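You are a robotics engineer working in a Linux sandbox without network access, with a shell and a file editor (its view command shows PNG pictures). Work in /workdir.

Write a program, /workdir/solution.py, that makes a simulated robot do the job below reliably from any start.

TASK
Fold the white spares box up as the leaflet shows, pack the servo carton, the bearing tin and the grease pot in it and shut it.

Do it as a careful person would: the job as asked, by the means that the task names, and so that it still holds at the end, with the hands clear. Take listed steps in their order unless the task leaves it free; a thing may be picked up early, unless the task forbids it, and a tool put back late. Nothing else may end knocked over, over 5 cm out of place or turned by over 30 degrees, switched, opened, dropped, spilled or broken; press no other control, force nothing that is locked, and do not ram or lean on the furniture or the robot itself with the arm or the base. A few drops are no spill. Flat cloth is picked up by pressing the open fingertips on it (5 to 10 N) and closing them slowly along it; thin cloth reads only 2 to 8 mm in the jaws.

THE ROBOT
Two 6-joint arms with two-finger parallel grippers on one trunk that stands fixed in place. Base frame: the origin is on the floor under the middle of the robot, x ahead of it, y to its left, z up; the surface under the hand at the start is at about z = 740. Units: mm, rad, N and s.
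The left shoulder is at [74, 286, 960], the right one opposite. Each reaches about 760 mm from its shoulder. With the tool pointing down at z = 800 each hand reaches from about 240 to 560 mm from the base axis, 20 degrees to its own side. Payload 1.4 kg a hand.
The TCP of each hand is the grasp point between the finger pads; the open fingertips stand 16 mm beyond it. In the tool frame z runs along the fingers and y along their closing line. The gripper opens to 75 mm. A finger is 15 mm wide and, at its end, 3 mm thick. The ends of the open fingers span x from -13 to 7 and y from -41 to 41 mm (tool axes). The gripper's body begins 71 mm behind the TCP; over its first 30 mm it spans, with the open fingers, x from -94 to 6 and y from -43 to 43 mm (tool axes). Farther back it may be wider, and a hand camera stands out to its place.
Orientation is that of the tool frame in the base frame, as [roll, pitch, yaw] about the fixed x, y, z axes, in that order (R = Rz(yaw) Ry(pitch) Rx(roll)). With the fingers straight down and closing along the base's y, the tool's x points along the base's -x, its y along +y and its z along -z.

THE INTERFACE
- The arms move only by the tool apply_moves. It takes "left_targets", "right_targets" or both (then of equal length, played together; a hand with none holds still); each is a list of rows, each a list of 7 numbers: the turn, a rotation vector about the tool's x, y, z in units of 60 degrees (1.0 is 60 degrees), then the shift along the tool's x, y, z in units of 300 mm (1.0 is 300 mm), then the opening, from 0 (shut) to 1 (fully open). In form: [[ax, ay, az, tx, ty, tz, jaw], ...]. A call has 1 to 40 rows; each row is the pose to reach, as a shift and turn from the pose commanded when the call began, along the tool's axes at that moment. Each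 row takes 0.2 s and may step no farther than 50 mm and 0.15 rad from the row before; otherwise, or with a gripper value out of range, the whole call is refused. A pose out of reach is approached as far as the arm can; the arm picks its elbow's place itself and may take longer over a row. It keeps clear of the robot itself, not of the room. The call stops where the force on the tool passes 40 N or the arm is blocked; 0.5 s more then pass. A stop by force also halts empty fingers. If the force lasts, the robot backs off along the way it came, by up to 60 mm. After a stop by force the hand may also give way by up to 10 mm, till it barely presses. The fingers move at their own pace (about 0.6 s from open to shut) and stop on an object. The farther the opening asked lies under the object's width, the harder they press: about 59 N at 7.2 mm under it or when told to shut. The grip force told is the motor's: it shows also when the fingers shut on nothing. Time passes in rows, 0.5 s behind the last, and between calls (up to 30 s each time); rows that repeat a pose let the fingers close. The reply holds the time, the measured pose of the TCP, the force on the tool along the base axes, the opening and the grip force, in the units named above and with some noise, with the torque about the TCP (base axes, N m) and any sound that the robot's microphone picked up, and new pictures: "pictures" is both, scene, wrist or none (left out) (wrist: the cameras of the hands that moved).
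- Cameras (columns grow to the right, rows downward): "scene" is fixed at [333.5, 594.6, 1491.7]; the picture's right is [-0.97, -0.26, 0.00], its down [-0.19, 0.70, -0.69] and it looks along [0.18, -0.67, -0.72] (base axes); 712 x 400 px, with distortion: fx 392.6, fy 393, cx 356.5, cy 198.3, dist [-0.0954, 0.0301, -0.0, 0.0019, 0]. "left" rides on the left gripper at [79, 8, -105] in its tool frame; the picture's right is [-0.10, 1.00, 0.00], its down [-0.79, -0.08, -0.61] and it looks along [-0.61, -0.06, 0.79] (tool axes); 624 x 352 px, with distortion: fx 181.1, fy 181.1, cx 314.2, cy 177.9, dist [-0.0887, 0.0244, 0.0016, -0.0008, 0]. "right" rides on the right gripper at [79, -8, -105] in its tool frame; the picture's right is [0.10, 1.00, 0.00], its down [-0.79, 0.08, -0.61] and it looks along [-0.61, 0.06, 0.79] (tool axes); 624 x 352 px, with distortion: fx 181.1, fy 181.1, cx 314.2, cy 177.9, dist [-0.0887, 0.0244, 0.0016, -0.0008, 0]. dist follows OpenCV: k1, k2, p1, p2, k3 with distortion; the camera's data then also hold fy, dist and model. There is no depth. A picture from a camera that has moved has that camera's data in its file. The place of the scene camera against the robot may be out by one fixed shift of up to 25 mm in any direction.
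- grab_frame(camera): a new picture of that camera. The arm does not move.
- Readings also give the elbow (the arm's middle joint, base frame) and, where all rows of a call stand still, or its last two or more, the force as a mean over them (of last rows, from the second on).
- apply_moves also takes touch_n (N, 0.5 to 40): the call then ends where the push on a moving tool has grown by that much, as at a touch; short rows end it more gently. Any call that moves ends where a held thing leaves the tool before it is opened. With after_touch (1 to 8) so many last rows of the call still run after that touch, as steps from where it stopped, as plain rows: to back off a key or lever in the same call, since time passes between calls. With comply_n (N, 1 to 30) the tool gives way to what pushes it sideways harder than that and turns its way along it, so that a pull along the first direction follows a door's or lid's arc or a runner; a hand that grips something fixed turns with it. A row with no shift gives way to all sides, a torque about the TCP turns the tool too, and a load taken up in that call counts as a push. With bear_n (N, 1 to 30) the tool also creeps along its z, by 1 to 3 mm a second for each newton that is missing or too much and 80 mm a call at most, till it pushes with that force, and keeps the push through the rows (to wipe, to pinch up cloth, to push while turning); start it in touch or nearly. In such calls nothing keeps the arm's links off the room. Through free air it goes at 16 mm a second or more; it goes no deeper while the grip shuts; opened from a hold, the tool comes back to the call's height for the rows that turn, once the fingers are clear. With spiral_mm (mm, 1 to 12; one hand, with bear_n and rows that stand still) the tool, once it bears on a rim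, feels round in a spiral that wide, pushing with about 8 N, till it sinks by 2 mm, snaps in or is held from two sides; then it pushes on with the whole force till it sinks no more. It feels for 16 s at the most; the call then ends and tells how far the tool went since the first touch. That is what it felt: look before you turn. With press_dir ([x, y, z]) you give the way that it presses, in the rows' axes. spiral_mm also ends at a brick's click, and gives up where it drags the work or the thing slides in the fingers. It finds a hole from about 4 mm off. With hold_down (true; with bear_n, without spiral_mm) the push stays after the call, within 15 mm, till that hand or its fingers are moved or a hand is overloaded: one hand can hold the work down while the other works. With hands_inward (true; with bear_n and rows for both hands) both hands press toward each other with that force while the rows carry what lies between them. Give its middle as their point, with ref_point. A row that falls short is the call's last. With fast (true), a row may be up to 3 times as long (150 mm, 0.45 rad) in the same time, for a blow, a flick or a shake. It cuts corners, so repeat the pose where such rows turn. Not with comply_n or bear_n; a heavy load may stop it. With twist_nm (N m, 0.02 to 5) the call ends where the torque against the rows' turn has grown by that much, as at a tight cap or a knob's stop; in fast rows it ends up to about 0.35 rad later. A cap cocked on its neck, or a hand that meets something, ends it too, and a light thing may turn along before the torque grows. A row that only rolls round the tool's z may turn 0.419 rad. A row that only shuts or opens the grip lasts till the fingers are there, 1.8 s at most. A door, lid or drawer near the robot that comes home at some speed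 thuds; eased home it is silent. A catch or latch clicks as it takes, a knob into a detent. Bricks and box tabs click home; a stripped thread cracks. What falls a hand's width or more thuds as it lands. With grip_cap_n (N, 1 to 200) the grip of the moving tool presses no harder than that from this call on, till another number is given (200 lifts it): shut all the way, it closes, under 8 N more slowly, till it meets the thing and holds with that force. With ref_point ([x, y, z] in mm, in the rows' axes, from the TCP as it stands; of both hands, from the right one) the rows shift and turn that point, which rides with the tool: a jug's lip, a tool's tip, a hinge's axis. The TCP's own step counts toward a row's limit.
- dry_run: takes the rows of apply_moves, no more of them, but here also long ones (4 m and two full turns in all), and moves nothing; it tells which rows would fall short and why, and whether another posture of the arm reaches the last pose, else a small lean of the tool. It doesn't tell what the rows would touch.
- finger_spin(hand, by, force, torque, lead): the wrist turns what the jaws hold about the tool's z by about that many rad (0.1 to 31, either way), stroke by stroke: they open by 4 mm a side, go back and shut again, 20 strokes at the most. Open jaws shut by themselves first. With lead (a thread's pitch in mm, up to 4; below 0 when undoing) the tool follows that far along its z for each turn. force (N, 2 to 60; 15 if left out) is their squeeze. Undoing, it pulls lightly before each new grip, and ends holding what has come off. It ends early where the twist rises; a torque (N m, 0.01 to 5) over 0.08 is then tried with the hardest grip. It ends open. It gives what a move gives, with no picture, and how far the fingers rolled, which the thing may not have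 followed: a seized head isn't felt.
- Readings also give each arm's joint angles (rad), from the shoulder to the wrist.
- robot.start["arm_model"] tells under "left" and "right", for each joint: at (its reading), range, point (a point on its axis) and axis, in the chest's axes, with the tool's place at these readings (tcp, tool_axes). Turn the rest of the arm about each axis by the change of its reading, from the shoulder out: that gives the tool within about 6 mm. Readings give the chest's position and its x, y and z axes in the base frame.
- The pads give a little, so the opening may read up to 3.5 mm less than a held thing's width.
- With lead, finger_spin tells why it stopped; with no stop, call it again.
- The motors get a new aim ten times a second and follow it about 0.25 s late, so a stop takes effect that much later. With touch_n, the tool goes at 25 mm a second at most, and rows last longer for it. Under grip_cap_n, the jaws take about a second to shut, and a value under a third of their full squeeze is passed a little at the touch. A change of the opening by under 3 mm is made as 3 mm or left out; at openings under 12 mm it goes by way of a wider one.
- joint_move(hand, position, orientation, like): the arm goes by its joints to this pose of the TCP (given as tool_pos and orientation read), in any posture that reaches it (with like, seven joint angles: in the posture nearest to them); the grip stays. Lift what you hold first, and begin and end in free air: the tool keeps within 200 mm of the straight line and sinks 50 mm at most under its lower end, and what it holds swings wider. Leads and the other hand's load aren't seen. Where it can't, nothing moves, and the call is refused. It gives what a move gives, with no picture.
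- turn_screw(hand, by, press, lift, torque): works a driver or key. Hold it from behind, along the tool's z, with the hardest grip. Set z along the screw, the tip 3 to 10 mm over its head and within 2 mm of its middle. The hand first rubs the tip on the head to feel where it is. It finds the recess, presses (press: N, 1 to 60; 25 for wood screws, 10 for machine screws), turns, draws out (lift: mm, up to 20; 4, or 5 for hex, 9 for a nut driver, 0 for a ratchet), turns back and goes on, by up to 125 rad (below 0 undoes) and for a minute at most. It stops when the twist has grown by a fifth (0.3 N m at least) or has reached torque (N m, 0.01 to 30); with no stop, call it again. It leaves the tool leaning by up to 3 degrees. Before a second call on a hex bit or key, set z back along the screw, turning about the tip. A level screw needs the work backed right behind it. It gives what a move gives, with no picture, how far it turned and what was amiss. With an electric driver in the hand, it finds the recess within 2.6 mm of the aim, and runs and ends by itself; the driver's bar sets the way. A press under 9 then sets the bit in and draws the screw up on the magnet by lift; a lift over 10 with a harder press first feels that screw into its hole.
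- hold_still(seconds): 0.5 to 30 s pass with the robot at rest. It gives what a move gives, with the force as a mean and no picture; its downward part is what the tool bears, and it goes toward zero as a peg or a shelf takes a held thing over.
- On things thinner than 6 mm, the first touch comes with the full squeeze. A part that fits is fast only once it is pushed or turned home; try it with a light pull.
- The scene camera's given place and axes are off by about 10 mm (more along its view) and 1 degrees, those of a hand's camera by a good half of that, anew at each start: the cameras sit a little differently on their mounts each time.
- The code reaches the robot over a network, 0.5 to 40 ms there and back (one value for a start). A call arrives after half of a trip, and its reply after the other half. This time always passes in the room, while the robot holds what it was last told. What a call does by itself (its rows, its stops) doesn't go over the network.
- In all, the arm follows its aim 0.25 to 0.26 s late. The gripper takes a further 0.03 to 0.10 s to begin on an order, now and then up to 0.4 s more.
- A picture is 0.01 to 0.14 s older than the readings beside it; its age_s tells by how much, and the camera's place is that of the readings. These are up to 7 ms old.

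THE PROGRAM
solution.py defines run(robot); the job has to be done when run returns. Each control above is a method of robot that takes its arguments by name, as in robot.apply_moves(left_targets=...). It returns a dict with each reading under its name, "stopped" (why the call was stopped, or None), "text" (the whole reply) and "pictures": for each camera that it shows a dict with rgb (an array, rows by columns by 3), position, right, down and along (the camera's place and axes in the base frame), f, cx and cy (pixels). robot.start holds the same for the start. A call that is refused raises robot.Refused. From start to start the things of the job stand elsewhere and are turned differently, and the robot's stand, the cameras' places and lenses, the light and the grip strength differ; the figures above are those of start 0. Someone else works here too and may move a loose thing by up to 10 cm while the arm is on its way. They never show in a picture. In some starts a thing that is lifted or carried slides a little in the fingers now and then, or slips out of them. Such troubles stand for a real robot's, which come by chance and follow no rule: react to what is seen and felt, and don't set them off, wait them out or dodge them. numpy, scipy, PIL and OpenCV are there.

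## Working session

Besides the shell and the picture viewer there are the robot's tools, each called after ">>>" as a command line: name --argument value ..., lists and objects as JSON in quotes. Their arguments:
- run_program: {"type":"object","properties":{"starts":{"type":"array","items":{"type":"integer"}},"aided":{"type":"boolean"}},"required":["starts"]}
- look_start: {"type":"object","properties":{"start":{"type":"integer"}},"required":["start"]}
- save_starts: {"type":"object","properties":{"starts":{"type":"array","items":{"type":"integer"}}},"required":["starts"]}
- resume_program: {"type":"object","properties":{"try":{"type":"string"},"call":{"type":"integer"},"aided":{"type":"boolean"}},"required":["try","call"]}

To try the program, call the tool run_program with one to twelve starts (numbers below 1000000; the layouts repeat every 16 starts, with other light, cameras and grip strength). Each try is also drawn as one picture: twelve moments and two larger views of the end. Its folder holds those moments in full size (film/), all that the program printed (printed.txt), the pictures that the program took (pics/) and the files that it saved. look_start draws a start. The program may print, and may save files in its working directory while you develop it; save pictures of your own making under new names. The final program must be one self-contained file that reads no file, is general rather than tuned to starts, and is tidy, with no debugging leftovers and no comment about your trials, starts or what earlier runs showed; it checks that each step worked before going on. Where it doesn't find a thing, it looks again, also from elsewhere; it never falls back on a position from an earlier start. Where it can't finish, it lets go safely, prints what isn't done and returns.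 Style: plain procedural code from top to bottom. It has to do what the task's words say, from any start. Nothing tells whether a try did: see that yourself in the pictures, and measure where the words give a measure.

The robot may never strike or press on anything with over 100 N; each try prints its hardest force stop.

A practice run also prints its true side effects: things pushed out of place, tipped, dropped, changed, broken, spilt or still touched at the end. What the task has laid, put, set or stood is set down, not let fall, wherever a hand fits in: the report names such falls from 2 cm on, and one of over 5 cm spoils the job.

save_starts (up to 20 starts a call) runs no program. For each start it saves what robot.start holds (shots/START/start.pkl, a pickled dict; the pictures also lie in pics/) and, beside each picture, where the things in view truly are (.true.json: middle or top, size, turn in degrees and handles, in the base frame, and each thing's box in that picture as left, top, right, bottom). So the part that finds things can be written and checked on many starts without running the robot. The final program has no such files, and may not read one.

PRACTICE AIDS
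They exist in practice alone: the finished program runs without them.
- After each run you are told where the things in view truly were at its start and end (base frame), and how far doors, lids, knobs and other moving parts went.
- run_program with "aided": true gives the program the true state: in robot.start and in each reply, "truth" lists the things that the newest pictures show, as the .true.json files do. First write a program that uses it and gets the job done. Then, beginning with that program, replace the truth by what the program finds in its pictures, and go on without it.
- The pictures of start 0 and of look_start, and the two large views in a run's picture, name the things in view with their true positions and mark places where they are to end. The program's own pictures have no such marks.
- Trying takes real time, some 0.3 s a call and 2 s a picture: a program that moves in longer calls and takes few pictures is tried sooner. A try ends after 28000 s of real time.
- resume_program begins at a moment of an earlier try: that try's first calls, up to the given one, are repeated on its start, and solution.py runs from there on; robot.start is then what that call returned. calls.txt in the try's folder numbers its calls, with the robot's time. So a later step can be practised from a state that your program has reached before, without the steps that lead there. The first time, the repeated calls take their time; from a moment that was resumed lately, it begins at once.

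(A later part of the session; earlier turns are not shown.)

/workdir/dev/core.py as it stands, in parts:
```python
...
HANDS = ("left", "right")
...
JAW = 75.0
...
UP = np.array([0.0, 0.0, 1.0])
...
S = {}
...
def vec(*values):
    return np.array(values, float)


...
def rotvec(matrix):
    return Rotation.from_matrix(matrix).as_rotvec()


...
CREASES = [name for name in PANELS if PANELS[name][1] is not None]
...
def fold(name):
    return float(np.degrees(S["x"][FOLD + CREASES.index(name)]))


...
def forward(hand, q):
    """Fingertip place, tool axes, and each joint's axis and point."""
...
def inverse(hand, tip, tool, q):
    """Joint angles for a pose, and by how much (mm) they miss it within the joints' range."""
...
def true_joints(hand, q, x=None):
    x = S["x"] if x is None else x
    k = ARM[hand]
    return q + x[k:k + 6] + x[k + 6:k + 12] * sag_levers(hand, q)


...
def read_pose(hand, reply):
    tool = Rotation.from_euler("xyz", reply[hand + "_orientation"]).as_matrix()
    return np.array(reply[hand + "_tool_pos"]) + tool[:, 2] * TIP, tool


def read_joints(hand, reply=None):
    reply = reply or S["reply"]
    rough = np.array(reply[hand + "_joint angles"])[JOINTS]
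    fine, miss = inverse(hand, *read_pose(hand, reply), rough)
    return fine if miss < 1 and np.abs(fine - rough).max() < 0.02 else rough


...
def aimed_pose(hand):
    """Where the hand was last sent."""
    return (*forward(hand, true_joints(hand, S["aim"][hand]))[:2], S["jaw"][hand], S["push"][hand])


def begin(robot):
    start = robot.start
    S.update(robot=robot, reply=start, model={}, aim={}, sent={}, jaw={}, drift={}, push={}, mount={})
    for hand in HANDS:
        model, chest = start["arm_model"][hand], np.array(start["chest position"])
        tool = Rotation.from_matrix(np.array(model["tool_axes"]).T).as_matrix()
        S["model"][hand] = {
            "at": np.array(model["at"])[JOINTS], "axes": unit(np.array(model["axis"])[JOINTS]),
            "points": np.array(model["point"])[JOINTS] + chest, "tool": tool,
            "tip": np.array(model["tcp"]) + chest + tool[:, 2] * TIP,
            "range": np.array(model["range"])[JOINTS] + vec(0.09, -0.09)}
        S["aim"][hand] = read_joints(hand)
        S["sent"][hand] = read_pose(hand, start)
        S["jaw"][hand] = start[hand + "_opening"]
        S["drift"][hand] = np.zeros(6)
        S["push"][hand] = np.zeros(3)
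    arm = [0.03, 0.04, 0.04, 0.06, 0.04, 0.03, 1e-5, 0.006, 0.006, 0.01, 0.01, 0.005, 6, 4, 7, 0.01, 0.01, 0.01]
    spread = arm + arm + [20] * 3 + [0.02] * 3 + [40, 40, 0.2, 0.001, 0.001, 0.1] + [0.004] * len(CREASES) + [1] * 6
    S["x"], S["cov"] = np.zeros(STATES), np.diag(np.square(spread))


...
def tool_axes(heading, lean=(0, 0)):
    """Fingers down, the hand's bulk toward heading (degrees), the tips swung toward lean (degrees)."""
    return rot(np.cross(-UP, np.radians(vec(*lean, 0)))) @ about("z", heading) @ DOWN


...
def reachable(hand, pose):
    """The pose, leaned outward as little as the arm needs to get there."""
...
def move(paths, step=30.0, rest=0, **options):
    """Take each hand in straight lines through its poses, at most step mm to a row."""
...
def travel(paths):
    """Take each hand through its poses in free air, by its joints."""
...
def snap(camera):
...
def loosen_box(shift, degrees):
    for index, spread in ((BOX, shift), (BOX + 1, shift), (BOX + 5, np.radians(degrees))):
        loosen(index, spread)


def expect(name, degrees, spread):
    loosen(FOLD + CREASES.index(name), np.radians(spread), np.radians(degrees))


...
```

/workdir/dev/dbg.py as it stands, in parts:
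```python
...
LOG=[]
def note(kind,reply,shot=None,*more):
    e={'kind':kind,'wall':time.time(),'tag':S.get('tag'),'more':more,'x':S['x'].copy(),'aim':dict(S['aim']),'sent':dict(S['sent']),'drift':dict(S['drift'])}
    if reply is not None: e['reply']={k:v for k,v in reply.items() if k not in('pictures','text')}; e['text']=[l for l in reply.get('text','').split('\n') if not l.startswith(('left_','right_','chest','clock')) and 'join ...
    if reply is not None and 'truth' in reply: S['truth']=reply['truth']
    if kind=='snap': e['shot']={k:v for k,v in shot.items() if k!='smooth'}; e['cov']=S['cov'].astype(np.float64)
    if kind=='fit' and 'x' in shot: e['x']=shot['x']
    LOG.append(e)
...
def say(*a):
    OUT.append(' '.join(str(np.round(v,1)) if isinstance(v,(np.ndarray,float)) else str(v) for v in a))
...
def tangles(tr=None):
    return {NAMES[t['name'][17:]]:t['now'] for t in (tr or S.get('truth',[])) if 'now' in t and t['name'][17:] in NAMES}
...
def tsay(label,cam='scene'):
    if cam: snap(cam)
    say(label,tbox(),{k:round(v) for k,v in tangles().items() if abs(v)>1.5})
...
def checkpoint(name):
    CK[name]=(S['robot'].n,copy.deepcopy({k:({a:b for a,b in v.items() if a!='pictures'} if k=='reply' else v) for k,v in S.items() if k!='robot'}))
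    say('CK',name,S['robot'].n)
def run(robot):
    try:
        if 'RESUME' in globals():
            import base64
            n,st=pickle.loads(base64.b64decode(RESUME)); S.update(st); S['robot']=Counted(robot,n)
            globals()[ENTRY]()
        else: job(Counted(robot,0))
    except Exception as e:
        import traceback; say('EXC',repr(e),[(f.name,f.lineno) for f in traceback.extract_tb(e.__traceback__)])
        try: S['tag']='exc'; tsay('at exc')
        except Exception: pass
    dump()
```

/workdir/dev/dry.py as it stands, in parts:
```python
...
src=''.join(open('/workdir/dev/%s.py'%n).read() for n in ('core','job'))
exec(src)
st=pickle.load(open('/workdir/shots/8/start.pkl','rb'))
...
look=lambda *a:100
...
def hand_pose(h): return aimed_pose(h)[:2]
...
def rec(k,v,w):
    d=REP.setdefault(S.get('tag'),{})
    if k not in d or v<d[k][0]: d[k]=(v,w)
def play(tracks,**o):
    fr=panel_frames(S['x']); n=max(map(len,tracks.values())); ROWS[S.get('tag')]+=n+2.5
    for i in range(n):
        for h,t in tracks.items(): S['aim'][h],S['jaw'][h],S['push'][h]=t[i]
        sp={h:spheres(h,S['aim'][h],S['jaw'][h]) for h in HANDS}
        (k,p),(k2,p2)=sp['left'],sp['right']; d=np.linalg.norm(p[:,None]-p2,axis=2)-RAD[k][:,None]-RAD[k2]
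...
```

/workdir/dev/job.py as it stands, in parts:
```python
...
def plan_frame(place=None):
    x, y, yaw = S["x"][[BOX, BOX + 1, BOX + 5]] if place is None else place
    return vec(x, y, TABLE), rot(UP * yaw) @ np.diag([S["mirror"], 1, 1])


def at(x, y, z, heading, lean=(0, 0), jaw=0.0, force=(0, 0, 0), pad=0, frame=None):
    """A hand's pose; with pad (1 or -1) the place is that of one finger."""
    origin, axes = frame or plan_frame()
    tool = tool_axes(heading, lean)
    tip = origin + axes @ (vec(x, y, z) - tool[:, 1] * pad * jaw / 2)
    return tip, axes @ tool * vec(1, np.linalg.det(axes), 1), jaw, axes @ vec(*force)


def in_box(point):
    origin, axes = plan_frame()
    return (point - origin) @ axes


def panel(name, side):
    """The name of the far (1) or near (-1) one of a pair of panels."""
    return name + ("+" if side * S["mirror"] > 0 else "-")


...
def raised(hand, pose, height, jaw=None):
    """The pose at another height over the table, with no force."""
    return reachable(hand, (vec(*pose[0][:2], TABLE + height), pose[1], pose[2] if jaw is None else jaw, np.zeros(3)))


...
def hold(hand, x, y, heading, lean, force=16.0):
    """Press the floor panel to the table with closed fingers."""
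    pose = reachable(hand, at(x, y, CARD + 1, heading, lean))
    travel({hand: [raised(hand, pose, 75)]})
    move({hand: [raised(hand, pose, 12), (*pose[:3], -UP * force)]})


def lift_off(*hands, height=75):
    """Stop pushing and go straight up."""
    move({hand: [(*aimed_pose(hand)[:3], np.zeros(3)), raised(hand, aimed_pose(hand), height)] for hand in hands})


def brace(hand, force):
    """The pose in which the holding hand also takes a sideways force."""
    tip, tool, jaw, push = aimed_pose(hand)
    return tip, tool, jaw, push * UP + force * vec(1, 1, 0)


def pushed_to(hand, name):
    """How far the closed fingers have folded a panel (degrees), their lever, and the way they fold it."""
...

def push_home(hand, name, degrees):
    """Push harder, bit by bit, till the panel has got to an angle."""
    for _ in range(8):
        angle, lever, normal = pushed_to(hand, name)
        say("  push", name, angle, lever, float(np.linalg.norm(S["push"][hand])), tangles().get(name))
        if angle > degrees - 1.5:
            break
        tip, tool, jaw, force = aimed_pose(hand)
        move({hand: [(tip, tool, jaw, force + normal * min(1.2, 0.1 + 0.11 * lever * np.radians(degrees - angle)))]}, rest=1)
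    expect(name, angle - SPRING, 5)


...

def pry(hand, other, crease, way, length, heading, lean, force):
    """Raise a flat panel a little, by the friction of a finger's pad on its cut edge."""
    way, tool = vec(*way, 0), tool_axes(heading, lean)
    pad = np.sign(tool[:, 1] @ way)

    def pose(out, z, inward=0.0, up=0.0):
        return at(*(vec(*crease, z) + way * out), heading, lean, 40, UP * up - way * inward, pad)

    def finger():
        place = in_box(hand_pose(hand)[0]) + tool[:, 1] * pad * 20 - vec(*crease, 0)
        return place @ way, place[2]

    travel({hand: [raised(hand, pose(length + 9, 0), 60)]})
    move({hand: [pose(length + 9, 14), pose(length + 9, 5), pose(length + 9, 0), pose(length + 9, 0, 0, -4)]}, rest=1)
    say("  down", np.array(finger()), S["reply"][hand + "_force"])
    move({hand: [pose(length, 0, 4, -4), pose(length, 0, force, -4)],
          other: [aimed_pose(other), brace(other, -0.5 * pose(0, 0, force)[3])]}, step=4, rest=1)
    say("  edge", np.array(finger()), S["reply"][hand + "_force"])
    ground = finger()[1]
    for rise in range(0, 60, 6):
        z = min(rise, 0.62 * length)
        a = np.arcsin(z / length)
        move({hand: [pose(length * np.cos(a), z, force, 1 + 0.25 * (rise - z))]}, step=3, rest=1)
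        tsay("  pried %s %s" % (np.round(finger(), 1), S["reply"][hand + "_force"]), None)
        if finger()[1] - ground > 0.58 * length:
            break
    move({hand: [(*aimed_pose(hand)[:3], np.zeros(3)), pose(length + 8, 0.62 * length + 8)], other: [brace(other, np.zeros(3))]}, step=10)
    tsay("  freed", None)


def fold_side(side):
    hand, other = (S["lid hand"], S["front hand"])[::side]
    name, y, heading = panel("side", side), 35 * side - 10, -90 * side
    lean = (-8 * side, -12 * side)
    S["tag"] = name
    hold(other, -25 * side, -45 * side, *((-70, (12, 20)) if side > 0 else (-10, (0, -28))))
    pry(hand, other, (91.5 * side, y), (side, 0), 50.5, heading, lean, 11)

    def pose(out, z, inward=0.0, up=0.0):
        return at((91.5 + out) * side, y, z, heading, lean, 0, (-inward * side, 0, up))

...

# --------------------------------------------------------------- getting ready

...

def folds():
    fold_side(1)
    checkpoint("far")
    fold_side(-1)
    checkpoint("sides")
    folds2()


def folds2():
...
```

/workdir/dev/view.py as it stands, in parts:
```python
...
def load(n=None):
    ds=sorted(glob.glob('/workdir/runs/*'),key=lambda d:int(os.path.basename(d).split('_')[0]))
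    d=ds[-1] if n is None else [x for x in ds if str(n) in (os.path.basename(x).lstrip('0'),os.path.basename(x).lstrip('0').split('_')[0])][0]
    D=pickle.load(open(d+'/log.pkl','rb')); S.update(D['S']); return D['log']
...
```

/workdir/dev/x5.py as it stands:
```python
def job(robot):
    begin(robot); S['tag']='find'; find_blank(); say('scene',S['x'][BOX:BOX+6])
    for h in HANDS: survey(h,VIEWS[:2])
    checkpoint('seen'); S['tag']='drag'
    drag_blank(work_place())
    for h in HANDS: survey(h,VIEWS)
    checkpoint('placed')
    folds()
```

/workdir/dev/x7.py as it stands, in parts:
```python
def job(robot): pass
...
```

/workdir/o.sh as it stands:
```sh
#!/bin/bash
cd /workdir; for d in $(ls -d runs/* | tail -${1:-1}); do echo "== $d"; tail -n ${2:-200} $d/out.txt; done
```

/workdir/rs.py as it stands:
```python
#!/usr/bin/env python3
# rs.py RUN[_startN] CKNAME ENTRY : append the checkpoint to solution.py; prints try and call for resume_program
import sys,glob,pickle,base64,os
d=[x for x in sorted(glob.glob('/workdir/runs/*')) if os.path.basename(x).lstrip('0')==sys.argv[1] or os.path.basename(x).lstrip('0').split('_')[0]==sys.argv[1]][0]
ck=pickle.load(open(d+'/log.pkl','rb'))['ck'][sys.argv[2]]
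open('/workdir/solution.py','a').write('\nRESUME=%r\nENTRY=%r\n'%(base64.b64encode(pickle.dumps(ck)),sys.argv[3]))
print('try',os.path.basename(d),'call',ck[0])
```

```bash
cd /workdir
python3 - <<'E'
import re
s=open('dev/job.py').read()
a=s.index('def push_home'); b=s.index('# --------------------------------------------------------------- getting ready')
new='''def pry(hand, other, crease, way, length, heading, lean, force):
    """Raise a flat panel a little, by the friction of a finger's pad on its cut edge."""
    way, tool = vec(*way, 0), tool_axes(heading, lean)
    pad = np.sign(tool[:, 1] @ way)

    def pose(out, z, inward=0.0, up=0.0):
        return at(*(vec(*crease, z) + way * out), heading, lean, 40, UP * up - way * inward, pad)

    def finger():
        place = in_box(hand_pose(hand)[0]) + tool[:, 1] * pad * 20 - vec(*crease, 0)
        return place @ way, place[2]

    travel({hand: [raised(hand, pose(length + 9, 0), 75)]})
    move({hand: [pose(length + 9, 14), pose(length + 9, 5), pose(length + 9, 0), pose(length + 9, 0, 0, -4)]}, rest=1)
    say("  down", np.array(finger()), S["reply"][hand + "_force"])
    move({hand: [pose(length, 0, 4, -4), pose(length, 0, force, -4)],
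          other: [aimed_pose(other), brace(other, -0.5 * pose(0, 0, force)[3])]}, step=4, rest=1)
    say("  edge", np.array(finger()), S["reply"][hand + "_force"])
    ground, top = finger()[1], min(0.62 * length, 45)
    for rise in range(6, 78, 6):
        z = min(rise, top)
        move({hand: [pose(np.sqrt(length ** 2 - z ** 2), z, force, 1 + 0.25 * (rise - z))]}, step=3, rest=1)
        if finger()[1] - ground > top - 3:
            break
    tsay("  pried %s %s %d" % (np.round(finger(), 1), S["reply"][hand + "_force"], rise), None)
    move({hand: [(*aimed_pose(hand)[:3], np.zeros(3)), pose(length + 8, top + 8)],
          other: [brace(other, np.zeros(3))]}, step=10)
    tsay("  freed", None)


def fold_over(hand, other, crease, way, length, heading, lean, moment, end):
    """Pry a flat panel up and bend it to an angle from which it springs back to about upright."""
    pry(hand, other, crease, way, length, heading, lean, 11)
    way, lever = vec(*way, 0), length - 13

    def pose(out, z, inward=0.0, up=0.0):
        return at(*(vec(*crease, z) + way * out), heading, lean, 0, UP * up - way * inward)

    def bent(degrees, share=1.0):
        c, s = np.cos(np.radians(degrees)), np.sin(np.radians(degrees))
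        if degrees < 90:
            return pose(length * c, max(length * s - 13, 4), 6, 2 * c)
        return pose(lever * c + 2 * s, lever * s + 1.5 - 1.5 * c, *(share * moment / lever * vec(s, c)))

    def go(label, *poses, rest=1):
        move({hand: list(poses)}, step=8, rest=rest)
        place = in_box(hand_pose(hand)[0]) - vec(*crease, 0)
        tsay("  %s %s F%s" % (label, np.round([place @ way, place[2]]), np.round(S["reply"][hand + "_force"] @ plan_frame()[1])), None)

    go("up", pose(length + 12, 25), pose(length + 10, 3), pose(length - 3, 3), pose(length - 5, 4, 3, 2), bent(40), bent(65), bent(90))
    go("over", *[bent(a) for a in np.linspace(110, end, 4)], rest=8)
    go("off", bent(end, 0), bent(120, 0), pose(0, lever + 4), pose(10, 75))


def fold_side(side):
    hand, other = (S["lid hand"], S["front hand"])[::side]
    S["tag"] = panel("side", side)
    hold(other, -55 * side, -15 * side, -70, (14 * side, 12 * side))
    fold_over(hand, other, (91.5 * side, 0), (side, 0), 50.5, -90 * side, (-8 * side, -12 * side), 270, 142)
    expect(panel("side", side), 77, 8)
    inspect(hand, at(60 * side, -20 * side, 110, -90 * side, (0, -12 * side), JAW))
    lift_off(other)


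def inspect(hand, pose):
    travel({hand: [reachable(hand, pose)]})
    loosen_box(2, 1)
    look(hand)
    say("  seen", {k: round(fold(k)) for k in CREASES if abs(fold(k)) > 1.5})


def fold_ears(end):
    hand, other = (S["lid hand"], S["front hand"])[::end]
    hold(other, 0, -45 * end, *((0, (0, 25)) if end > 0 else (-10, (0, -25))), force=10)
    for side in (-1, 1):
        name = S["tag"] = panel("back ear" if end > 0 else "front ear", side)
        hinge = 91.5 + 36 / np.tan(np.radians(fold(panel("side", side))))
        heading, lean = -70 * end, (0, -10 * end)

        def pose(degrees, force=0.0, z=36):
            a = np.radians(degrees)
            return reachable(hand, at((hinge - 42 * np.sin(a)) * side, (70.7 + 42 * np.cos(a)) * end, z, heading, lean, 0,
                                      (-force * side * np.cos(a), -force * end * np.sin(a), 0)))

        travel({hand: [raised(hand, pose(-35), 80)]})
        move({hand: [pose(-35), pose(-10), pose(20, 1.2), pose(50, 1.2), pose(75, 1.2), pose(100, 1.2), pose(125, 1.2)]},
             step=12, rest=1)
        tsay("  pushed %s" % np.round(pushed_to(hand, name)[:2]), None)
        move({hand: [pose(125), pose(90), pose(55), pose(55, z=80)]})
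        tsay("  in", None)
        expect(name, 73, 10)
    inspect(hand, at(0, 80 * end, 115, -70 * end, (0, -10 * end), JAW))
    lift_off(other)


def fold_front():
    hand, other = S["front hand"], S["lid hand"]
    S["tag"] = "front"
    hold(other, 0, 25, -10, (0, -25))
    pry(hand, other, (0, -74.1), (0, -1), 106.4, 0, (0, 14), 7)

    def go(*poses):
        move({hand: [reachable(hand, at(0, y, z, 0, (0, 14), 0, (0, forward, up))) for y, z, forward, up in poses]}, step=10, rest=1)
        tsay("  %s %s F%s" % (poses[-1], np.round(in_box(hand_pose(hand)[0])), np.round(S["reply"][hand + "_force"] @ plan_frame()[1])), None)

    go((-192, 40, 0, 0), (-190, 4, 0, 0), (-180, 4, 0, 0), (-176, 10, 3, 1.5), (-160, 45, 4, 1.5))
    go((-135, 72, 3.5, 1))
    go((-105, 86, 3, 0))
    go((-78, 92, 3, 0))
    snap("scene")
    checkpoint("front up")
    go((-65, 92, 5, 0))
    go((-52, 87, 6, -2))
    go((-40, 76, 5, -4))
    go((-34, 62, 2, -6))
    snap("scene")
    checkpoint("front over")


'''
s=s[:a]+new+s[b:]
open('dev/job.py','w').write(s)
s=open('dev/dry.py').read()
a=s.index('def push_home'); b=s.index("NM=[")
s=s[:a]+s[b:]
open('dev/dry.py','w').write(s)
E
python3 dev/dry.py 'folds()'
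```

```text
side+        34s arms=-1(fback/j5) joint=6(l4) far=-576(lj5)
side-        40s arms=-15(body/body) beam=1(C:rbody) far=-513(lj5)
back ear-     7s arms=8(body/wrist) beam=2(C:lcam) far=-448(lj5) l:back ear-=-2(tip)
back ear+    14s arms=22(fback/body) far=-496(lj5) l:back ear+=-2(tip)
front ear-    8s arms=36(body/fback) far=-459(rj5) r:front ear-=-2(tip)
front ear+   10s arms=11(body/fback) joint=13(r4) far=-536(rj5) r:front ear+=-2(tip) l:back ear+=2(fback)
front        33s arms=29(body/fback) far=-534(rj5)
```

```bash
cd /workdir && python3 - <<'E'
s=open('dev/dry.py').read()
s=s.replace("    if k not in d or v<d[k][0]: d[k]=(v,w)","""    if k not in d or v<d[k][0]:
        f=sys._getframe(2); ch=[]
        while f and f.f_code.co_name!='<module>':
            if f.f_code.co_name not in('play','move','travel','go'): ch.append('%s:%d'%(f.f_code.co_name,f.f_lineno-NCORE))
            f=f.f_back
        d[k]=(v,w+('@'+'<'.join(ch[:2]) if k!='far' and v<15 else ''))""")
s=s.replace("exec(src)","exec(src); NCORE=open('/workdir/dev/core.py').read().count('\\n')")
open('dev/dry.py','w').write(s)
E
python3 dev/dry.py 'folds()'
```

```text
side+        34s arms=-1(fback/j5@lift_off:64<fold_side:152) joint=6(l4@fold_over:140<fold_side:149) far=-576(lj5)
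side-        40s arms=-15(body/body@hold:58<fold_ears:164) beam=1(C:rbody@fold_over:140<fold_side:149) far=-513(lj5)
back ear-     7s arms=8(body/wrist@fold_ears:175<folds2:289) beam=2(C:lcam@fold_ears:176<folds2:289) far=-448(lj5) l:back ear-=-2(tip@fold_ears:176<folds2:289)
back ear+    14s arms=22(fback/body) far=-496(lj5) l:back ear+=-2(tip@fold_ears:176<folds2:289)
front ear-    8s arms=36(body/fback) far=-459(rj5) r:front ear-=-2(tip@fold_ears:176<folds2:290)
front ear+   10s arms=11(body/fback@fold_ears:176<folds2:290) joint=13(r4@fold_ears:176<folds2:290) far=-536(rj5) r:front ear+=-2(tip@fold_ears:176<folds2:290) l:back ear+=2(fback@lift_off:64<fold_ears:183)
front        33s arms=29(body/fback) far=-534(rj5)
```

```bash
cd /workdir && python3 - <<'E'
s=open('dev/job.py').read()
s=s.replace('''    inspect(hand, at(60 * side, -20 * side, 110, -90 * side, (0, -12 * side), JAW))
    lift_off(other)
''','''    inspect(other)
''')
a=s.index('def inspect'); b=s.index('def fold_ears')
s=s[:a]+'''def ready(hand):
    """The pose in which a hand waits over its own end of the box."""
    end = 1 if hand == S["lid hand"] else -1
    return reachable(hand, at(10, 135 * end, 110, 0, (0, -12 * end), JAW))


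def inspect(holder):
    """Take both hands back and look at the box."""
    worker = HANDS[holder == "left"]
    travel({worker: [ready(worker)]})
    lift_off(holder, height=85)
    travel({holder: [ready(holder)]})
    loosen_box(2, 1)
    look(*HANDS)
    say("  seen", {k: round(fold(k)) for k in CREASES if abs(fold(k)) > 1.5})


'''+s[b:]
s=s.replace('''    inspect(hand, at(0, 80 * end, 115, -70 * end, (0, -10 * end), JAW))
    lift_off(other)
''','''    inspect(other)
''')
s=s.replace("hold(other, 0, -45 * end, *((0, (0, 25)) if end > 0 else (-10, (0, -25))), force=10)","hold(other, -12, -45 * end, 0, (0, 28 * end))")
s=s.replace("heading, lean = -70 * end, (0, -10 * end)","heading, lean = -90 * end - 20, (0, -14 * end)")
s=s.replace("-90 * side, (-8 * side, -12 * side), 270, 142)","-90 * side, (-8, -12) if side > 0 else (3, 12), 270, 142)")
open('dev/job.py','w').write(s)
E
python3 dev/dry.py 'folds()'
```

```text
side+        39s arms=39(C:fback/j5) joint=6(l4@fold_over:140<fold_side:149) far=-576(lj5)
side-        42s arms=9(wrist/j5@inspect:163<fold_side:151) beam=10(C:rbody@fold_over:140<fold_side:149) far=-513(lj5)
back ear-     9s beam=16(C:lbody) far=-371(lfback) l:back ear-=-2(tip@fold_ears:185<folds2:297)
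back ear+    17s arms=36(fback/body) far=-492(rfback) l:back ear+=-2(tip@fold_ears:185<folds2:297)
front ear-    8s far=-479(rfback) r:front ear-=-2(tip@fold_ears:185<folds2:298)
front ear+   13s arms=35(j5/body) joint=16(r4) far=-545(rj5) r:front ear+=-2(tip@fold_ears:185<folds2:298) l:back ear+=0(fback@lift_off:64<inspect:164)
front        32s arms=37(j5/body) far=-534(rj5)
```

```bash
cd /workdir && sed -i 's/at(10, 135 \* end, 110/at(10, 150 * end, 110/' dev/job.py && python3 dev/dry.py 'folds()' | cut -c1-150 | head -3; ./mk.sh dev/core.py dev/job.py dev/x5.py dev/dbg.py && ./rs.py 15_start0 placed folds
```

```text
side+        39s arms=39(C:fback/j5) joint=6(l4@fold_over:140<fold_side:149) far=-576(lj5)
side-        42s arms=12(wrist/j5@inspect:163<fold_side:151) beam=10(C:rbody@fold_over:140<fold_side:149) far=-513(lj5)
back ear-     9s beam=16(C:lbody) far=-367(lfback) l:back ear-=-2(tip@fold_ears:185<folds2:297)
try 015_start0 call 41
```

>>> resume_program --try "015_start0" --call 41 --aided true

```text
start 0: the program ran to its end; ended at 120 s after 27 calls; force stops 0; side effects: spares box is still touched; picture: runs/020_start0/film.png
truly, at the start (base frame, mm): white spares box middle [419.0, -33.0, 741.0], turned 28.0 degrees; servo carton middle [520.0, -328.0, 750.0], turned 93.0 degrees; white spares box inside top [418.0, -31.0, 743.0], turned 28.0 degrees; bearing tin middle [435.0, -281.0, 749.0], turned -64.0 degrees; grease pot middle [580.0, -243.0, 750.0], turned -107.0 degrees; white spares box left back ear middle [269.0, -1.0, 741.0], turned to 0.0 degrees (shut 90.0, open 0.0); white spares box left lid wing middle [231.0, 90.0, 741.0], turned to 0.0 degrees (shut 90.0, open 0.0); white spares box back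 wall middle [372.0, 55.0, 741.0], turned to -0.0 degrees (shut 90.0, open 0.0); white spares box lid middle [326.0, 138.0, 741.0], turned to -0.0 degrees (shut 90.0, open 0.0); white spares box left front ear middle [364.0, -177.0, 741.0], turned to -0.0 degrees (shut 90.0, open 0.0); white spares box left side middle [316.0, -89.0, 741.0], turned to 0.0 degrees (shut 90.0, open 0.0); white spares box lid flap middle [284.0, 217.0, 741.0], turned to 0.0 degrees (shut 90.0, open 0.0); white spares box right lid wing middle [418.0, 191.0, 741.0], turned to 0.0 degrees (shut 90.0, open 0.0); white spares box right back ear middle [475.0, 110.0, 741.0], turned to 0.0 degrees (shut 90.0, open 0.0); white spares box wall top middle [480.0, -146.0, 741.0], turned to -0.0 degrees (shut 90.0, open 0.0); white spares box inner wall middle [494.0, -171.0, 741.0], turned to -0.0 degrees (shut 90.0, open 0.0)
truly, at the end (base frame, mm): white spares box middle [379.0, 15.0, 741.0], turned 22.0 degrees; servo carton middle [520.0, -328.0, 750.0], turned 93.0 degrees; white spares box inside top [378.0, 16.0, 743.0], turned 22.0 degrees; bearing tin middle [435.0, -281.0, 749.0], turned -64.0 degrees; grease pot middle [580.0, -243.0, 750.0], turned -107.0 degrees; white spares box left side middle [270.0, -29.0, 741.0], turned to -0.0 degrees (shut 90.0, open 0.0); white spares box right side middle [469.0, 50.0, 767.0], turned to 77.5 degrees (shut 90.0, open 0.0); white spares box right back ear middle [433.0, 143.0, 766.0], turned to -0.8 degrees (shut 90.0, open 0.0); white spares box left front ear middle [307.0, -122.0, 742.0], turned to 0.1 degrees (shut 90.0, open 0.0); white spares box back wall middle [342.0, 107.0, 742.0], turned to 0.0 degrees (shut 90.0, open 0.0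); white spares box left back ear middle [234.0, 64.0, 742.0], turned to 0.1 degrees (shut 90.0, open 0.0); white spares box right front ear middle [507.0, -42.0, 766.0], turned to -0.8 degrees (shut 90.0, open 0.0); white spares box front wall middle [416.0, -78.0, 742.0], turned to 0.1 degrees (shut 90.0, open 0.0); white spares box wall top middle [427.0, -105.0, 742.0], turned to -0.1 degrees (shut 90.0, open 0.0); white spares box right lid wing middle [405.0, 237.0, 742.0], turned to 0.1 degrees (shut 90.0, open 0.0); white spares box lid middle [307.0, 195.0, 742.0], turned to -0.0 degrees (shut 90.0, open 0.0)
truly, parts that move: white spares box left back ear turns from 90 (shut) to 0 (open) degrees: 0 at the start, 0 to 0.1 on the way, 0.1 at the end; white spares box left lid wing turns from 90 (shut) to 0 (open) degrees: 0 at the start, 0 to 0.1 on the way, 0.1 at the end; white spares box back wall turns from 90 (shut) to 0 (open) degrees: -0 at the start, -0 to 0.1 on the way, 0 at the end; white spares box lid turns from 90 (shut) to 0 (open) degrees: -0 at the start, -0.1 to -0 on the way, -0 at the end; white spares box left front ear turns from 90 (shut) to 0 (open) degrees: -0 at the start, -0 to 0.1 on the way, 0.1 at the end; white spares box left side turns from 90 (shut) to 0 (open) degrees: 0 at the start, -0.1 to 0.1 on the way, -0 at the end; white spares box lid flap turns from 90 (shut) to 0 (open) degrees: 0 at the start, 0 to 0.1 on the way, 0.1 at the end; white spares box right lid wing turns from 90 (shut) to 0 (open) degrees: 0 at the start, 0 to 0.1 on the way, 0.1 at the end
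```

```bash
cd /workdir && ./o.sh
```

```text
== runs/020_start0
  down [59.7 -0.6] [-0.5, 0.1, 5.6]
  edge [47.   1.3] [11.1, 3.4, 4.5]
  pried [35.7 33.4] [9.6, 3.7, 1.2] 30 ([379.0, 15.0, 741.0], 22.0, 0) {'side+': 38}
  freed ([379.0, 15.0, 741.0], 22.0, 0) {'side+': 14}
  up [-25.  39.] F[ 4. -3. -1.] ([379.0, 15.0, 741.0], 22.0, 0) {'side+': 125}
  over [-35.  31.] F[ 5. -1.  6.] ([379.0, 15.0, 741.0], 22.0, 0) {'side+': 140, 'front ear+': -12, 'back ear+': -12}
  off [11. 75.] F[-2.  1. -1.] ([379.0, 15.0, 741.0], 22.0, 0) {'side+': 78}
  seen {'side+': 77}
CK far 60
  down [61.2  3.5] [-2.1, -1.1, 9.3]
  edge [52.2  2.5] [-12.8, -8.0, 7.2]
EXC Trouble('a move ended early: stopped in row 4 (right hand): the arm was blocked (hand on something outside); the commanded pose is now the measured one') [('run', 1030), ('folds', 968), ('fold_side', 826), ('fold_over', 800), ('pry', 789), ('move', 328), ('play', 305)]
at exc ([379.0, 15.0, 741.0], 22.0, 0) {'side+': 78}
```

```bash
cd /workdir && cat > dev/mv.py <<'E'
# mv.py RUN first last : per move: each hand's place in the box frame, aim, force, sent-read gap
import sys
from view import *
exec(open('/workdir/dev/job.py').read())
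exec(open('/workdir/dev/dbg.py').read().split('def run(')[0].replace('def note','def _note'))
L=load(None if sys.argv[1]=='-' else sys.argv[1]); M=[e for e in L if e['kind']=='move']
for i,e in list(enumerate(M))[int(sys.argv[2]):int(sys.argv[3]) if len(sys.argv)>3 else None]:
    S['x']=e['x']; r=S['reply']=e['reply']; A=plan_frame()[1]; o='%d %s t%.0f'%(i,e['tag'],r['clock'])
    for h in HANDS:
        if h+'_tool_pos' not in r: continue
        q=read_joints(h); t,T=forward(h,true_joints(h,q))[:2]; a=forward(h,true_joints(h,e['aim'][h]))[0]
        o+=' | %s %s aim%s F%s gap%.0f j%.0f'%(h[0],np.round(in_box(t)).astype(int),np.round(in_box(a)).astype(int),np.round(r[h+'_force']@A).astype(int),np.linalg.norm(e['sent'][h][0]-read_pose(h,r)[0]),r[h+'_opening'])
    print(o,{k:round(v) for k,v in tangles(r.get('truth')).items() if abs(v)>1.5} if 'a' in sys.argv[4:] else '',r.get('sound',''),r['stopped'] or '')
E
python3 dev/mv.py - -6; python3 dev/view.py - ; python3 dev/view.py - 0:3 o
```

```text
17 side- t108 | l [56 13 75] aim[55 15 75] F[ 3 -2  0] gap4 j0 | r [  10 -154  111] aim[  10 -152  110] F[-2  1  0] gap3 j75   
18 side- t111 | l [55 19 -1] aim[55 15  4] F[ 1 -1 18] gap61 j0 | r [  10 -154  111] aim[  10 -152  110] F[-2  0  0] gap3 j75   
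19 side- t114 | l [55 19 -1] aim[55 15  4] F[ 1 -2 18] gap61 j0 | r [-131    0   75] aim[-131    0   75] F[ 1  1 -1] gap2 j40   
20 side- t116 | l [55 19 -1] aim[55 15  4] F[ 1 -2 18] gap61 j0 | r [-133   -1    4] aim[-131    0    1] F[-2  0  9] gap18 j40   
21 side- t118 | l [50 19 -2] aim[55 15  4] F[ 6 -1 17] gap74 j0 | r [-118    3    5] aim[-122    0    1] F[-15  -2   7] gap96 j41   
22 side- t120 | l [53 17  3] aim[55 15  4] F[0 1 2] gap80 j0 | r [-126    1    6] aim[-122    0    7] F[0 0 0] gap124 j40   stopped in row 4 (right hand): the arm was blocked (hand on something outside); the commanded pose is now the measured one
0 l side+ (168, 201) | 1 r side+ (148, 200) | 2 s exc 
```

View /workdir/runs/020_start0/film.png

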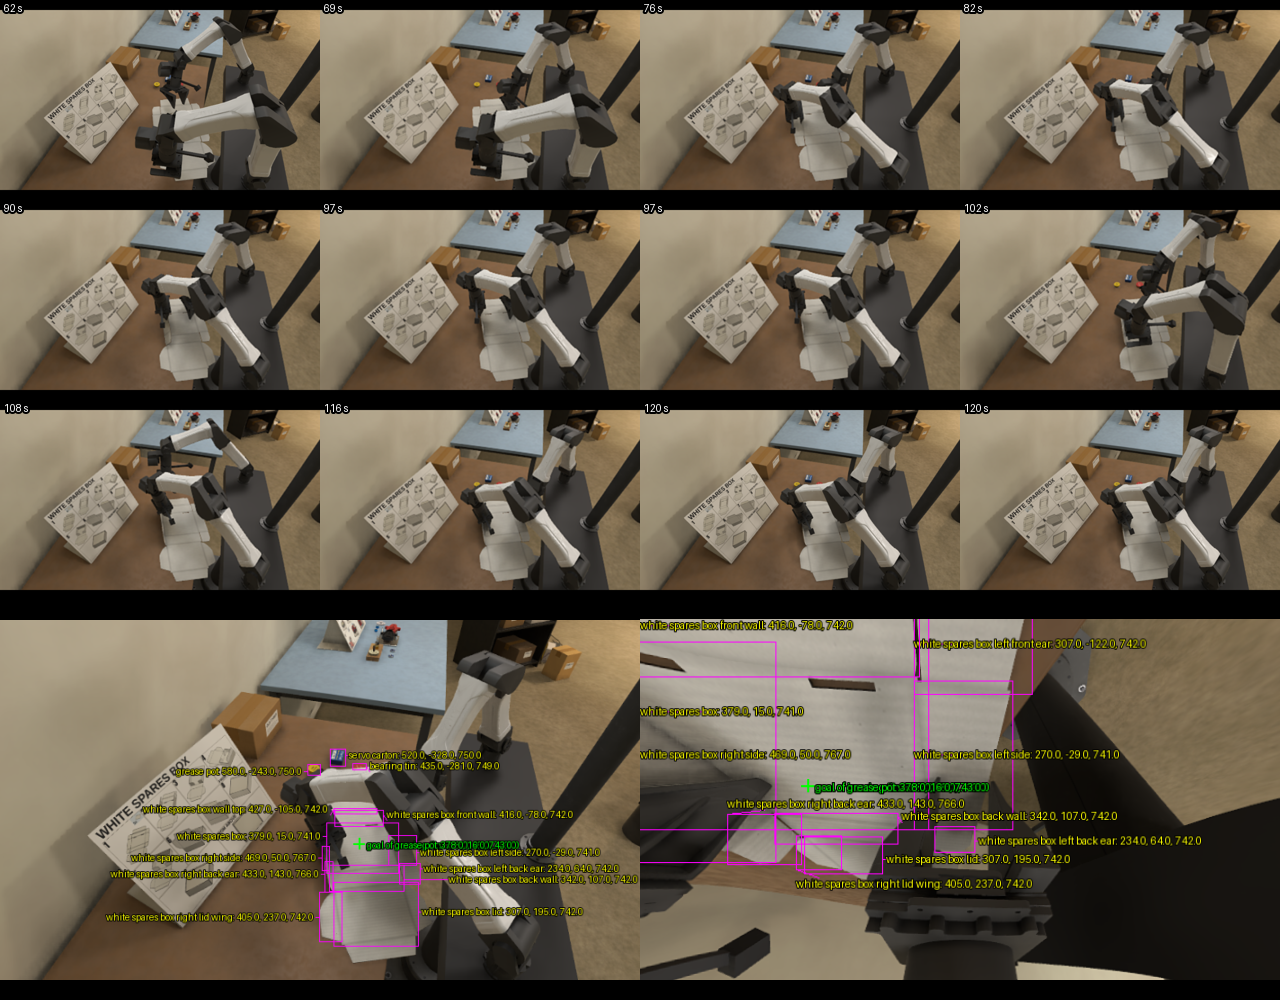

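```bash
cd /workdir && cat > dev/gaps.py <<'E'
from view import *
rows=[]
for n in ['13','14','15_start0','16','17','18','19','20']:
    try: L=load(n)
    except Exception as ex: continue
    M=[e for e in L if e['kind']=='move']
    for i,e in enumerate(M):
        r=e['reply']
        for h in HANDS:
            if h+'_tool_pos' not in r: continue
            t,T=read_pose(h,r); s,St=e['sent'][h]; g=np.linalg.norm((s-St[:,2]*16)-(t-T[:,2]*16)); a=np.linalg.norm(rotvec(T.T@St))
            q=read_joints(h,r); qs=inverse(h,s,St,q)[0]
            if g>65 or r['stopped']: rows.append((g,'%s/%d %s gap %.0f rot %.2f dq %s F %s %s'%(n,i,h[0],g,a,np.round((qs-q)*100).astype(int),np.round(r[h+'_force']),(r['stopped'] or '')[:90])))
rows.sort(reverse=True)
for g,t in rows[:14]: print(t)
for g,t in rows[14:]:
    if 'stopped' in t: print(t)
E
python3 dev/gaps.py
```

```text
20/22 r gap 117 rot 0.42 dq [ -3  -5  -7 -27  11  -6] F [ 0. -0. -0.] stopped in row 4 (right hand): the arm was blocked (hand on something outside); the comman
15_start0/42 l gap 111 rot 0.36 dq [ 5 12  6 17  8 -3] F [ 1. -1.  2.] stopped in row 8 (left hand): the force on the tool passed its limit at 40 N (the readings
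15_start0/41 r gap 109 rot 0.37 dq [ -2   0  -8 -28   6  -7] F [-16.  -7.   5.] 
15_start0/42 r gap 106 rot 0.31 dq [ -2  -7 -11 -11   5  -5] F [-0. -0.  0.] stopped in row 8 (left hand): the force on the tool passed its limit at 40 N (the readings
14/20 r gap 102 rot 0.26 dq [ 0 11  7  7 -9  2] F [-2. -1. 18.] 
14/19 r gap 102 rot 0.26 dq [ 0 11  7  7 -9  2] F [-0. -1. 19.] 
15_start0/41 l gap 102 rot 0.32 dq [ 4 11  7 13  5 -2] F [ 5.  6. 23.] 
17/3 r gap 101 rot 0.31 dq [ 1 15  6  5 17 -2] F [0. 0. 1.] stopped in row 5 (left hand): the force on the tool passed its limit at 40 N (the readings
14/18 r gap 96 rot 0.23 dq [ 0 11  6  4 -9  1] F [-2. -0. 19.] 
14/17 r gap 92 rot 0.22 dq [ 0 11  6  4 -9  1] F [-2. -0. 20.] 
17/2 r gap 91 rot 0.27 dq [ 0 14  5  4 14 -2] F [-4. -6. 34.] 
17/1 r gap 91 rot 0.27 dq [ 0 14  5  4 13 -2] F [-5. -6. 35.] 
20/21 r gap 91 rot 0.33 dq [ -3   1  -5 -26   9  -6] F [-13.  -8.   7.] 
14/16 r gap 87 rot 0.20 dq [-1 11  6  1 -8  1] F [-3. -2. 18.] 
20/22 l gap 78 rot 0.21 dq [ 3 12  6  3  1 -1] F [-0.  0.  2.] stopped in row 4 (right hand): the arm was blocked (hand on something outside); the comman
17/3 l gap 31 rot 0.05 dq [ 0  5  2 -2  1 -1] F [ 1. -1.  0.] stopped in row 5 (left hand): the force on the tool passed its limit at 40 N (the readings
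```

```bash
cd /workdir
python3 - <<'E'
s=open('dev/job.py').read()
s=s.replace("heading, lean, 40, UP * up - way * inward, pad)","heading, lean, 56, UP * up - way * inward, pad)").replace("tool[:, 1] * pad * 20","tool[:, 1] * pad * 28")
s=s.replace("pry(hand, other, crease, way, length, heading, lean, 11)\n    way, lever = vec(*way, 0), length - 13","pry(hand, other, crease, way, length, heading, lean, 8.5)\n    way, lever = vec(*way, 0), length - 17")
s=s.replace("max(length * s - 13, 4), 6, 2 * c)","max(length * s - 17, 4), 5.5, 2 * c)")
s=s.replace("(-8, -12) if side > 0 else (3, 12), 270, 142)","(-8 * side, -12 * side), 200, 140)")
s=s.replace('''def folds():
    fold_side(1)
    checkpoint("far")
''','''def folds():
    fold_side(1)
    checkpoint("far")
    folds1()


def folds1():
''')
open('dev/job.py','w').write(s)
E
python3 dev/dry.py 'folds()' | cut -c1-150 | head -3; ./mk.sh dev/core.py dev/job.py dev/x5.py dev/dbg.py && ./rs.py 20 far folds1
```

```text
side+        38s arms=38(C:fback/j5) joint=6(l4@fold_over:140<fold_side:149) far=-576(lj5)
side-        42s arms=15(wrist/j5) beam=1(C:rbody@fold_over:140<fold_side:149) far=-513(lj5)
back ear-     9s beam=16(C:lbody) far=-367(lfback) l:back ear-=-2(tip@fold_ears:185<folds2:301)
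try 020_start0 call 60
```

>>> resume_program --try "020_start0" --call 60 --aided true

```text
start 0: the program ran to its end; ended at 235 s after 69 calls; force stops 0; side effects: spares box is still touched; picture: runs/021_start0/film.png
truly, at the start (base frame, mm): white spares box middle [419.0, -33.0, 741.0], turned 28.0 degrees; servo carton middle [520.0, -328.0, 750.0], turned 93.0 degrees; white spares box inside top [418.0, -31.0, 743.0], turned 28.0 degrees; bearing tin middle [435.0, -281.0, 749.0], turned -64.0 degrees; grease pot middle [580.0, -243.0, 750.0], turned -107.0 degrees; white spares box left back ear middle [269.0, -1.0, 741.0], turned to 0.0 degrees (shut 90.0, open 0.0); white spares box left lid wing middle [231.0, 90.0, 741.0], turned to 0.0 degrees (shut 90.0, open 0.0); white spares box back wall middle [372.0, 55.0, 741.0], turned to -0.0 degrees (shut 90.0, open 0.0); white spares box lid middle [326.0, 138.0, 741.0], turned to -0.0 degrees (shut 90.0, open 0.0); white spares box left front ear middle [364.0, -177.0, 741.0], turned to -0.0 degrees (shut 90.0, open 0.0); white spares box left side middle [316.0, -89.0, 741.0], turned to 0.0 degrees (shut 90.0, open 0.0); white spares box lid flap middle [284.0, 217.0, 741.0], turned to 0.0 degrees (shut 90.0, open 0.0); white spares box right lid wing middle [418.0, 191.0, 741.0], turned to 0.0 degrees (shut 90.0, open 0.0); white spares box right back ear middle [475.0, 110.0, 741.0], turned to 0.0 degrees (shut 90.0, open 0.0); white spares box wall top middle [480.0, -146.0, 741.0], turned to -0.0 degrees (shut 90.0, open 0.0); white spares box inner wall middle [494.0, -171.0, 741.0], turned to -0.0 degrees (shut 90.0, open 0.0)
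truly, at the end (base frame, mm): white spares box middle [380.0, 16.0, 741.0], turned 22.0 degrees; servo carton middle [520.0, -328.0, 750.0], turned 93.0 degrees; white spares box inside top [379.0, 17.0, 743.0], turned 22.0 degrees; bearing tin middle [435.0, -281.0, 749.0], turned -64.0 degrees; grease pot middle [580.0, -243.0, 750.0], turned -107.0 degrees; white spares box back wall middle [342.0, 108.0, 742.0], turned to 0.3 degrees (shut 90.0, open 0.0); white spares box front wall middle [417.0, -77.0, 742.0], turned to 0.7 degrees (shut 90.0, open 0.0); white spares box right side middle [474.0, 54.0, 765.0], turned to 66.0 degrees (shut 90.0, open 0.0); white spares box wall top middle [428.0, -103.0, 743.0], turned to 16.1 degrees (shut 90.0, open 0.0); white spares box left side middle [283.0, -23.0, 764.0], turned to 60.7 degrees (shut 90.0, open 0.0); white spares box left back ear middle [251.0, 70.0, 766.0], turned to 11.5 degrees (shut 90.0, open 0.0); white spares box right back ear middle [436.0, 146.0, 765.0], turned to 1.3 degrees (shut 90.0, open 0.0); white spares box inner wall middle [436.0, -123.0, 762.0], turned to 27.7 degrees (shut 90.0, open 0.0); white spares box right front ear middle [507.0, -40.0, 767.0], turned to 9.6 degrees (shut 90.0, open 0.0); white spares box left front ear middle [321.0, -116.0, 764.0], turned to 0.9 degrees (shut 90.0, open 0.0); white spares box lid middle [306.0, 196.0, 742.0], turned to -0.3 degrees (shut 90.0, open 0.0)
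truly, parts that move: white spares box left back ear turns from 90 (shut) to 0 (open) degrees: 0 at the start, -10.3 to 32 on the way, 11.5 at the end; white spares box left lid wing turns from 90 (shut) to 0 (open) degrees: 0 at the start, 0 to 0.1 on the way, 0.1 at the end; white spares box back wall turns from 90 (shut) to 0 (open) degrees: -0 at the start, -0 to 2.9 on the way, 0.3 at the end; white spares box lid turns from 90 (shut) to 0 (open) degrees: -0 at the start, -0.4 to -0 on the way, -0.3 at the end; white spares box left front ear turns from 90 (shut) to 0 (open) degrees: -0 at the start, -10.3 to 12.4 on the way, 0.9 at the end; white spares box left side turns from 90 (shut) to 0 (open) degrees: 0 at the start, 0 to 139.6 on the way, 60.7 at the end; white spares box lid flap turns from 90 (shut) to 0 (open) degrees: 0 at the start, 0 to 0.1 on the way, 0.1 at the end; white spares box right lid wing turns from 90 (shut) to 0 (open) degrees: 0 at the start, 0 to 0.1 on the way, 0.1 at the end
```

```bash
cd /workdir && ./o.sh
```

```text
== runs/021_start0
  down [62.7 -2.1] [-0.4, -0.5, 5.6]
  edge [50.8 -2.8] [-9.1, -5.4, 2.0]
  pried [36.3 34.3] [-6.9, -3.8, 1.4] 30 ([380.0, 15.0, 741.0], 22.0, 0) {'side-': 46, 'side+': 78}
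  freed ([380.0, 15.0, 741.0], 22.0, 0) {'side+': 78, 'side-': 20}
  up [-7. 36.] F[-6. -1. -1.] ([380.0, 15.0, 741.0], 22.0, 0) {'side-': 109, 'side+': 78}
  over [-28.  30.] F[-7. -0.  7.] ([380.0, 15.0, 741.0], 22.0, 0) {'side-': 140, 'side+': 78, 'front ear-': -10, 'back ear-': -10}
  off [11. 74.] F[ 0. -1. -1.] ([380.0, 15.0, 741.0], 22.0, 0) {'side+': 78, 'side-': 76}
  seen {'side-': 77, 'side+': 77}
CK sides 79
  pushed [62. 23.] ([380.0, 15.0, 741.0], 22.0, 0) {'back ear-': 32, 'side-': 94, 'side+': 78}
  in ([380.0, 15.0, 741.0], 22.0, 0) {'back ear-': 12, 'side-': 77, 'side+': 78}
  pushed [150.  35.] ([380.0, 15.0, 741.0], 22.0, 0) {'side+': 107, 'side-': 76, 'back ear-': 12}
  in ([379.0, 16.0, 741.0], 22.0, 0) {'side-': 76, 'side+': 78}
  seen {'side-': 77, 'back ear-': 73, 'side+': 78, 'back ear+': 73}
  pushed [105.  10.] ([379.0, 16.0, 741.0], 22.0, 0) {'front ear-': 12, 'back ear-': 12, 'side-': 98, 'side+': 78}
  in ([379.0, 16.0, 741.0], 22.0, 0) {'back ear-': 11, 'side-': 77, 'side+': 78}
  pushed [120.  12.] ([379.0, 16.0, 742.0], 22.0, 0) {'front ear+': 24, 'back ear-': 11, 'side+': 97, 'side-': 76}
  in ([379.0, 16.0, 741.0], 22.0, 0) {'front ear+': 8, 'back ear-': 11, 'side-': 76, 'side+': 78}
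  seen {'side-': 77, 'front ear-': 55, 'back ear-': 74, 'side+': 78, 'front ear+': 85, 'back ear+': 72}
CK ears 105
  down [116.    0.5] [-1.0, 0.9, 5.8]
  edge [104.8   1.5] [3.5, -6.8, 4.6]
  pried [84.3 46.6] [2.5, -4.0, -2.5] 48 ([380.0, 14.0, 741.0], 22.0, 0) {'inner': 16, 'top': 37, 'front': 2, 'side-': 76, 'side+': 65, 'back ear-': 11, 'front ear-': 2, 'front ear+': 11}
  freed ([380.0, 14.0, 741.0], 22.0, 0) {'top': 14, 'side-': 76, 'side+': 65, 'back ear-': 11, 'front ear+': 10}
  (-160, 45, 4, 1.5) [  -1. -157.   41.] F[ 5. -3. -4.] ([380.0, 14.0, 741.0], 22.0, 0) {'inner': 20, 'top': 36, 'front': 2, 'side-': 76, 'back ear-': 11, 'side+': 63, 'front ear+': 10}
  (-135, 72, 3.5, 1) [  -1. -138.   59.] F[-0. -5. -6.] ([380.0, 14.0, 745.0], 22.0, 3) {'inner': 48, 'top': 28, 'back': 3, 'front': 2, 'side-': 72, 'side+': 66, 'back ear-': 11, 'front ear+': 10, 'front ear-': 2}
  (-105, 86, 3, 0) [ -3. -89.  85.] F[ 0. -0. -1.] ([380.0, 16.0, 741.0], 22.0, 0) {'inner': 28, 'top': 16, 'side+': 66, 'side-': 61, 'back ear-': 12, 'front ear+': 10}
  (-78, 92, 3, 0) [ -1. -63.  96.] F[-1.  0. -1.] ([380.0, 16.0, 741.0], 22.0, 0) {'side+': 66, 'side-': 61, 'back ear-': 12, 'inner': 28, 'top': 16, 'front ear+': 10}
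CK front up 124
  (-65, 92, 5, 0) [ -2. -39.  97.] F[-2. -1.  0.] ([380.0, 16.0, 741.0], 22.0, 0) {'side+': 66, 'side-': 61, 'back ear-': 12, 'top': 16, 'inner': 28, 'front ear+': 10}
  (-52, 87, 6, -2) [  0. -23.  89.] F[-2. -0. -1.] ([380.0, 16.0, 741.0], 22.0, 0) {'side+': 66, 'side-': 61, 'back ear-': 12, 'top': 16, 'front ear+': 10, 'inner': 28}
  (-40, 76, 5, -4) [ -2. -16.  70.] F[-0. -1.  1.] ([380.0, 16.0, 741.0], 22.0, 0) {'side+': 66, 'side-': 61, 'back ear-': 12, 'top': 16, 'front ear+': 10, 'inner': 28}
  (-34, 62, 2, -6) [ -2. -27.  45.] F[-1. -1.  1.] ([380.0, 16.0, 741.0], 22.0, 0) {'side+': 66, 'top': 16, 'side-': 61, 'back ear-': 12, 'inner': 28, 'front ear+': 10}
CK front over 129
```

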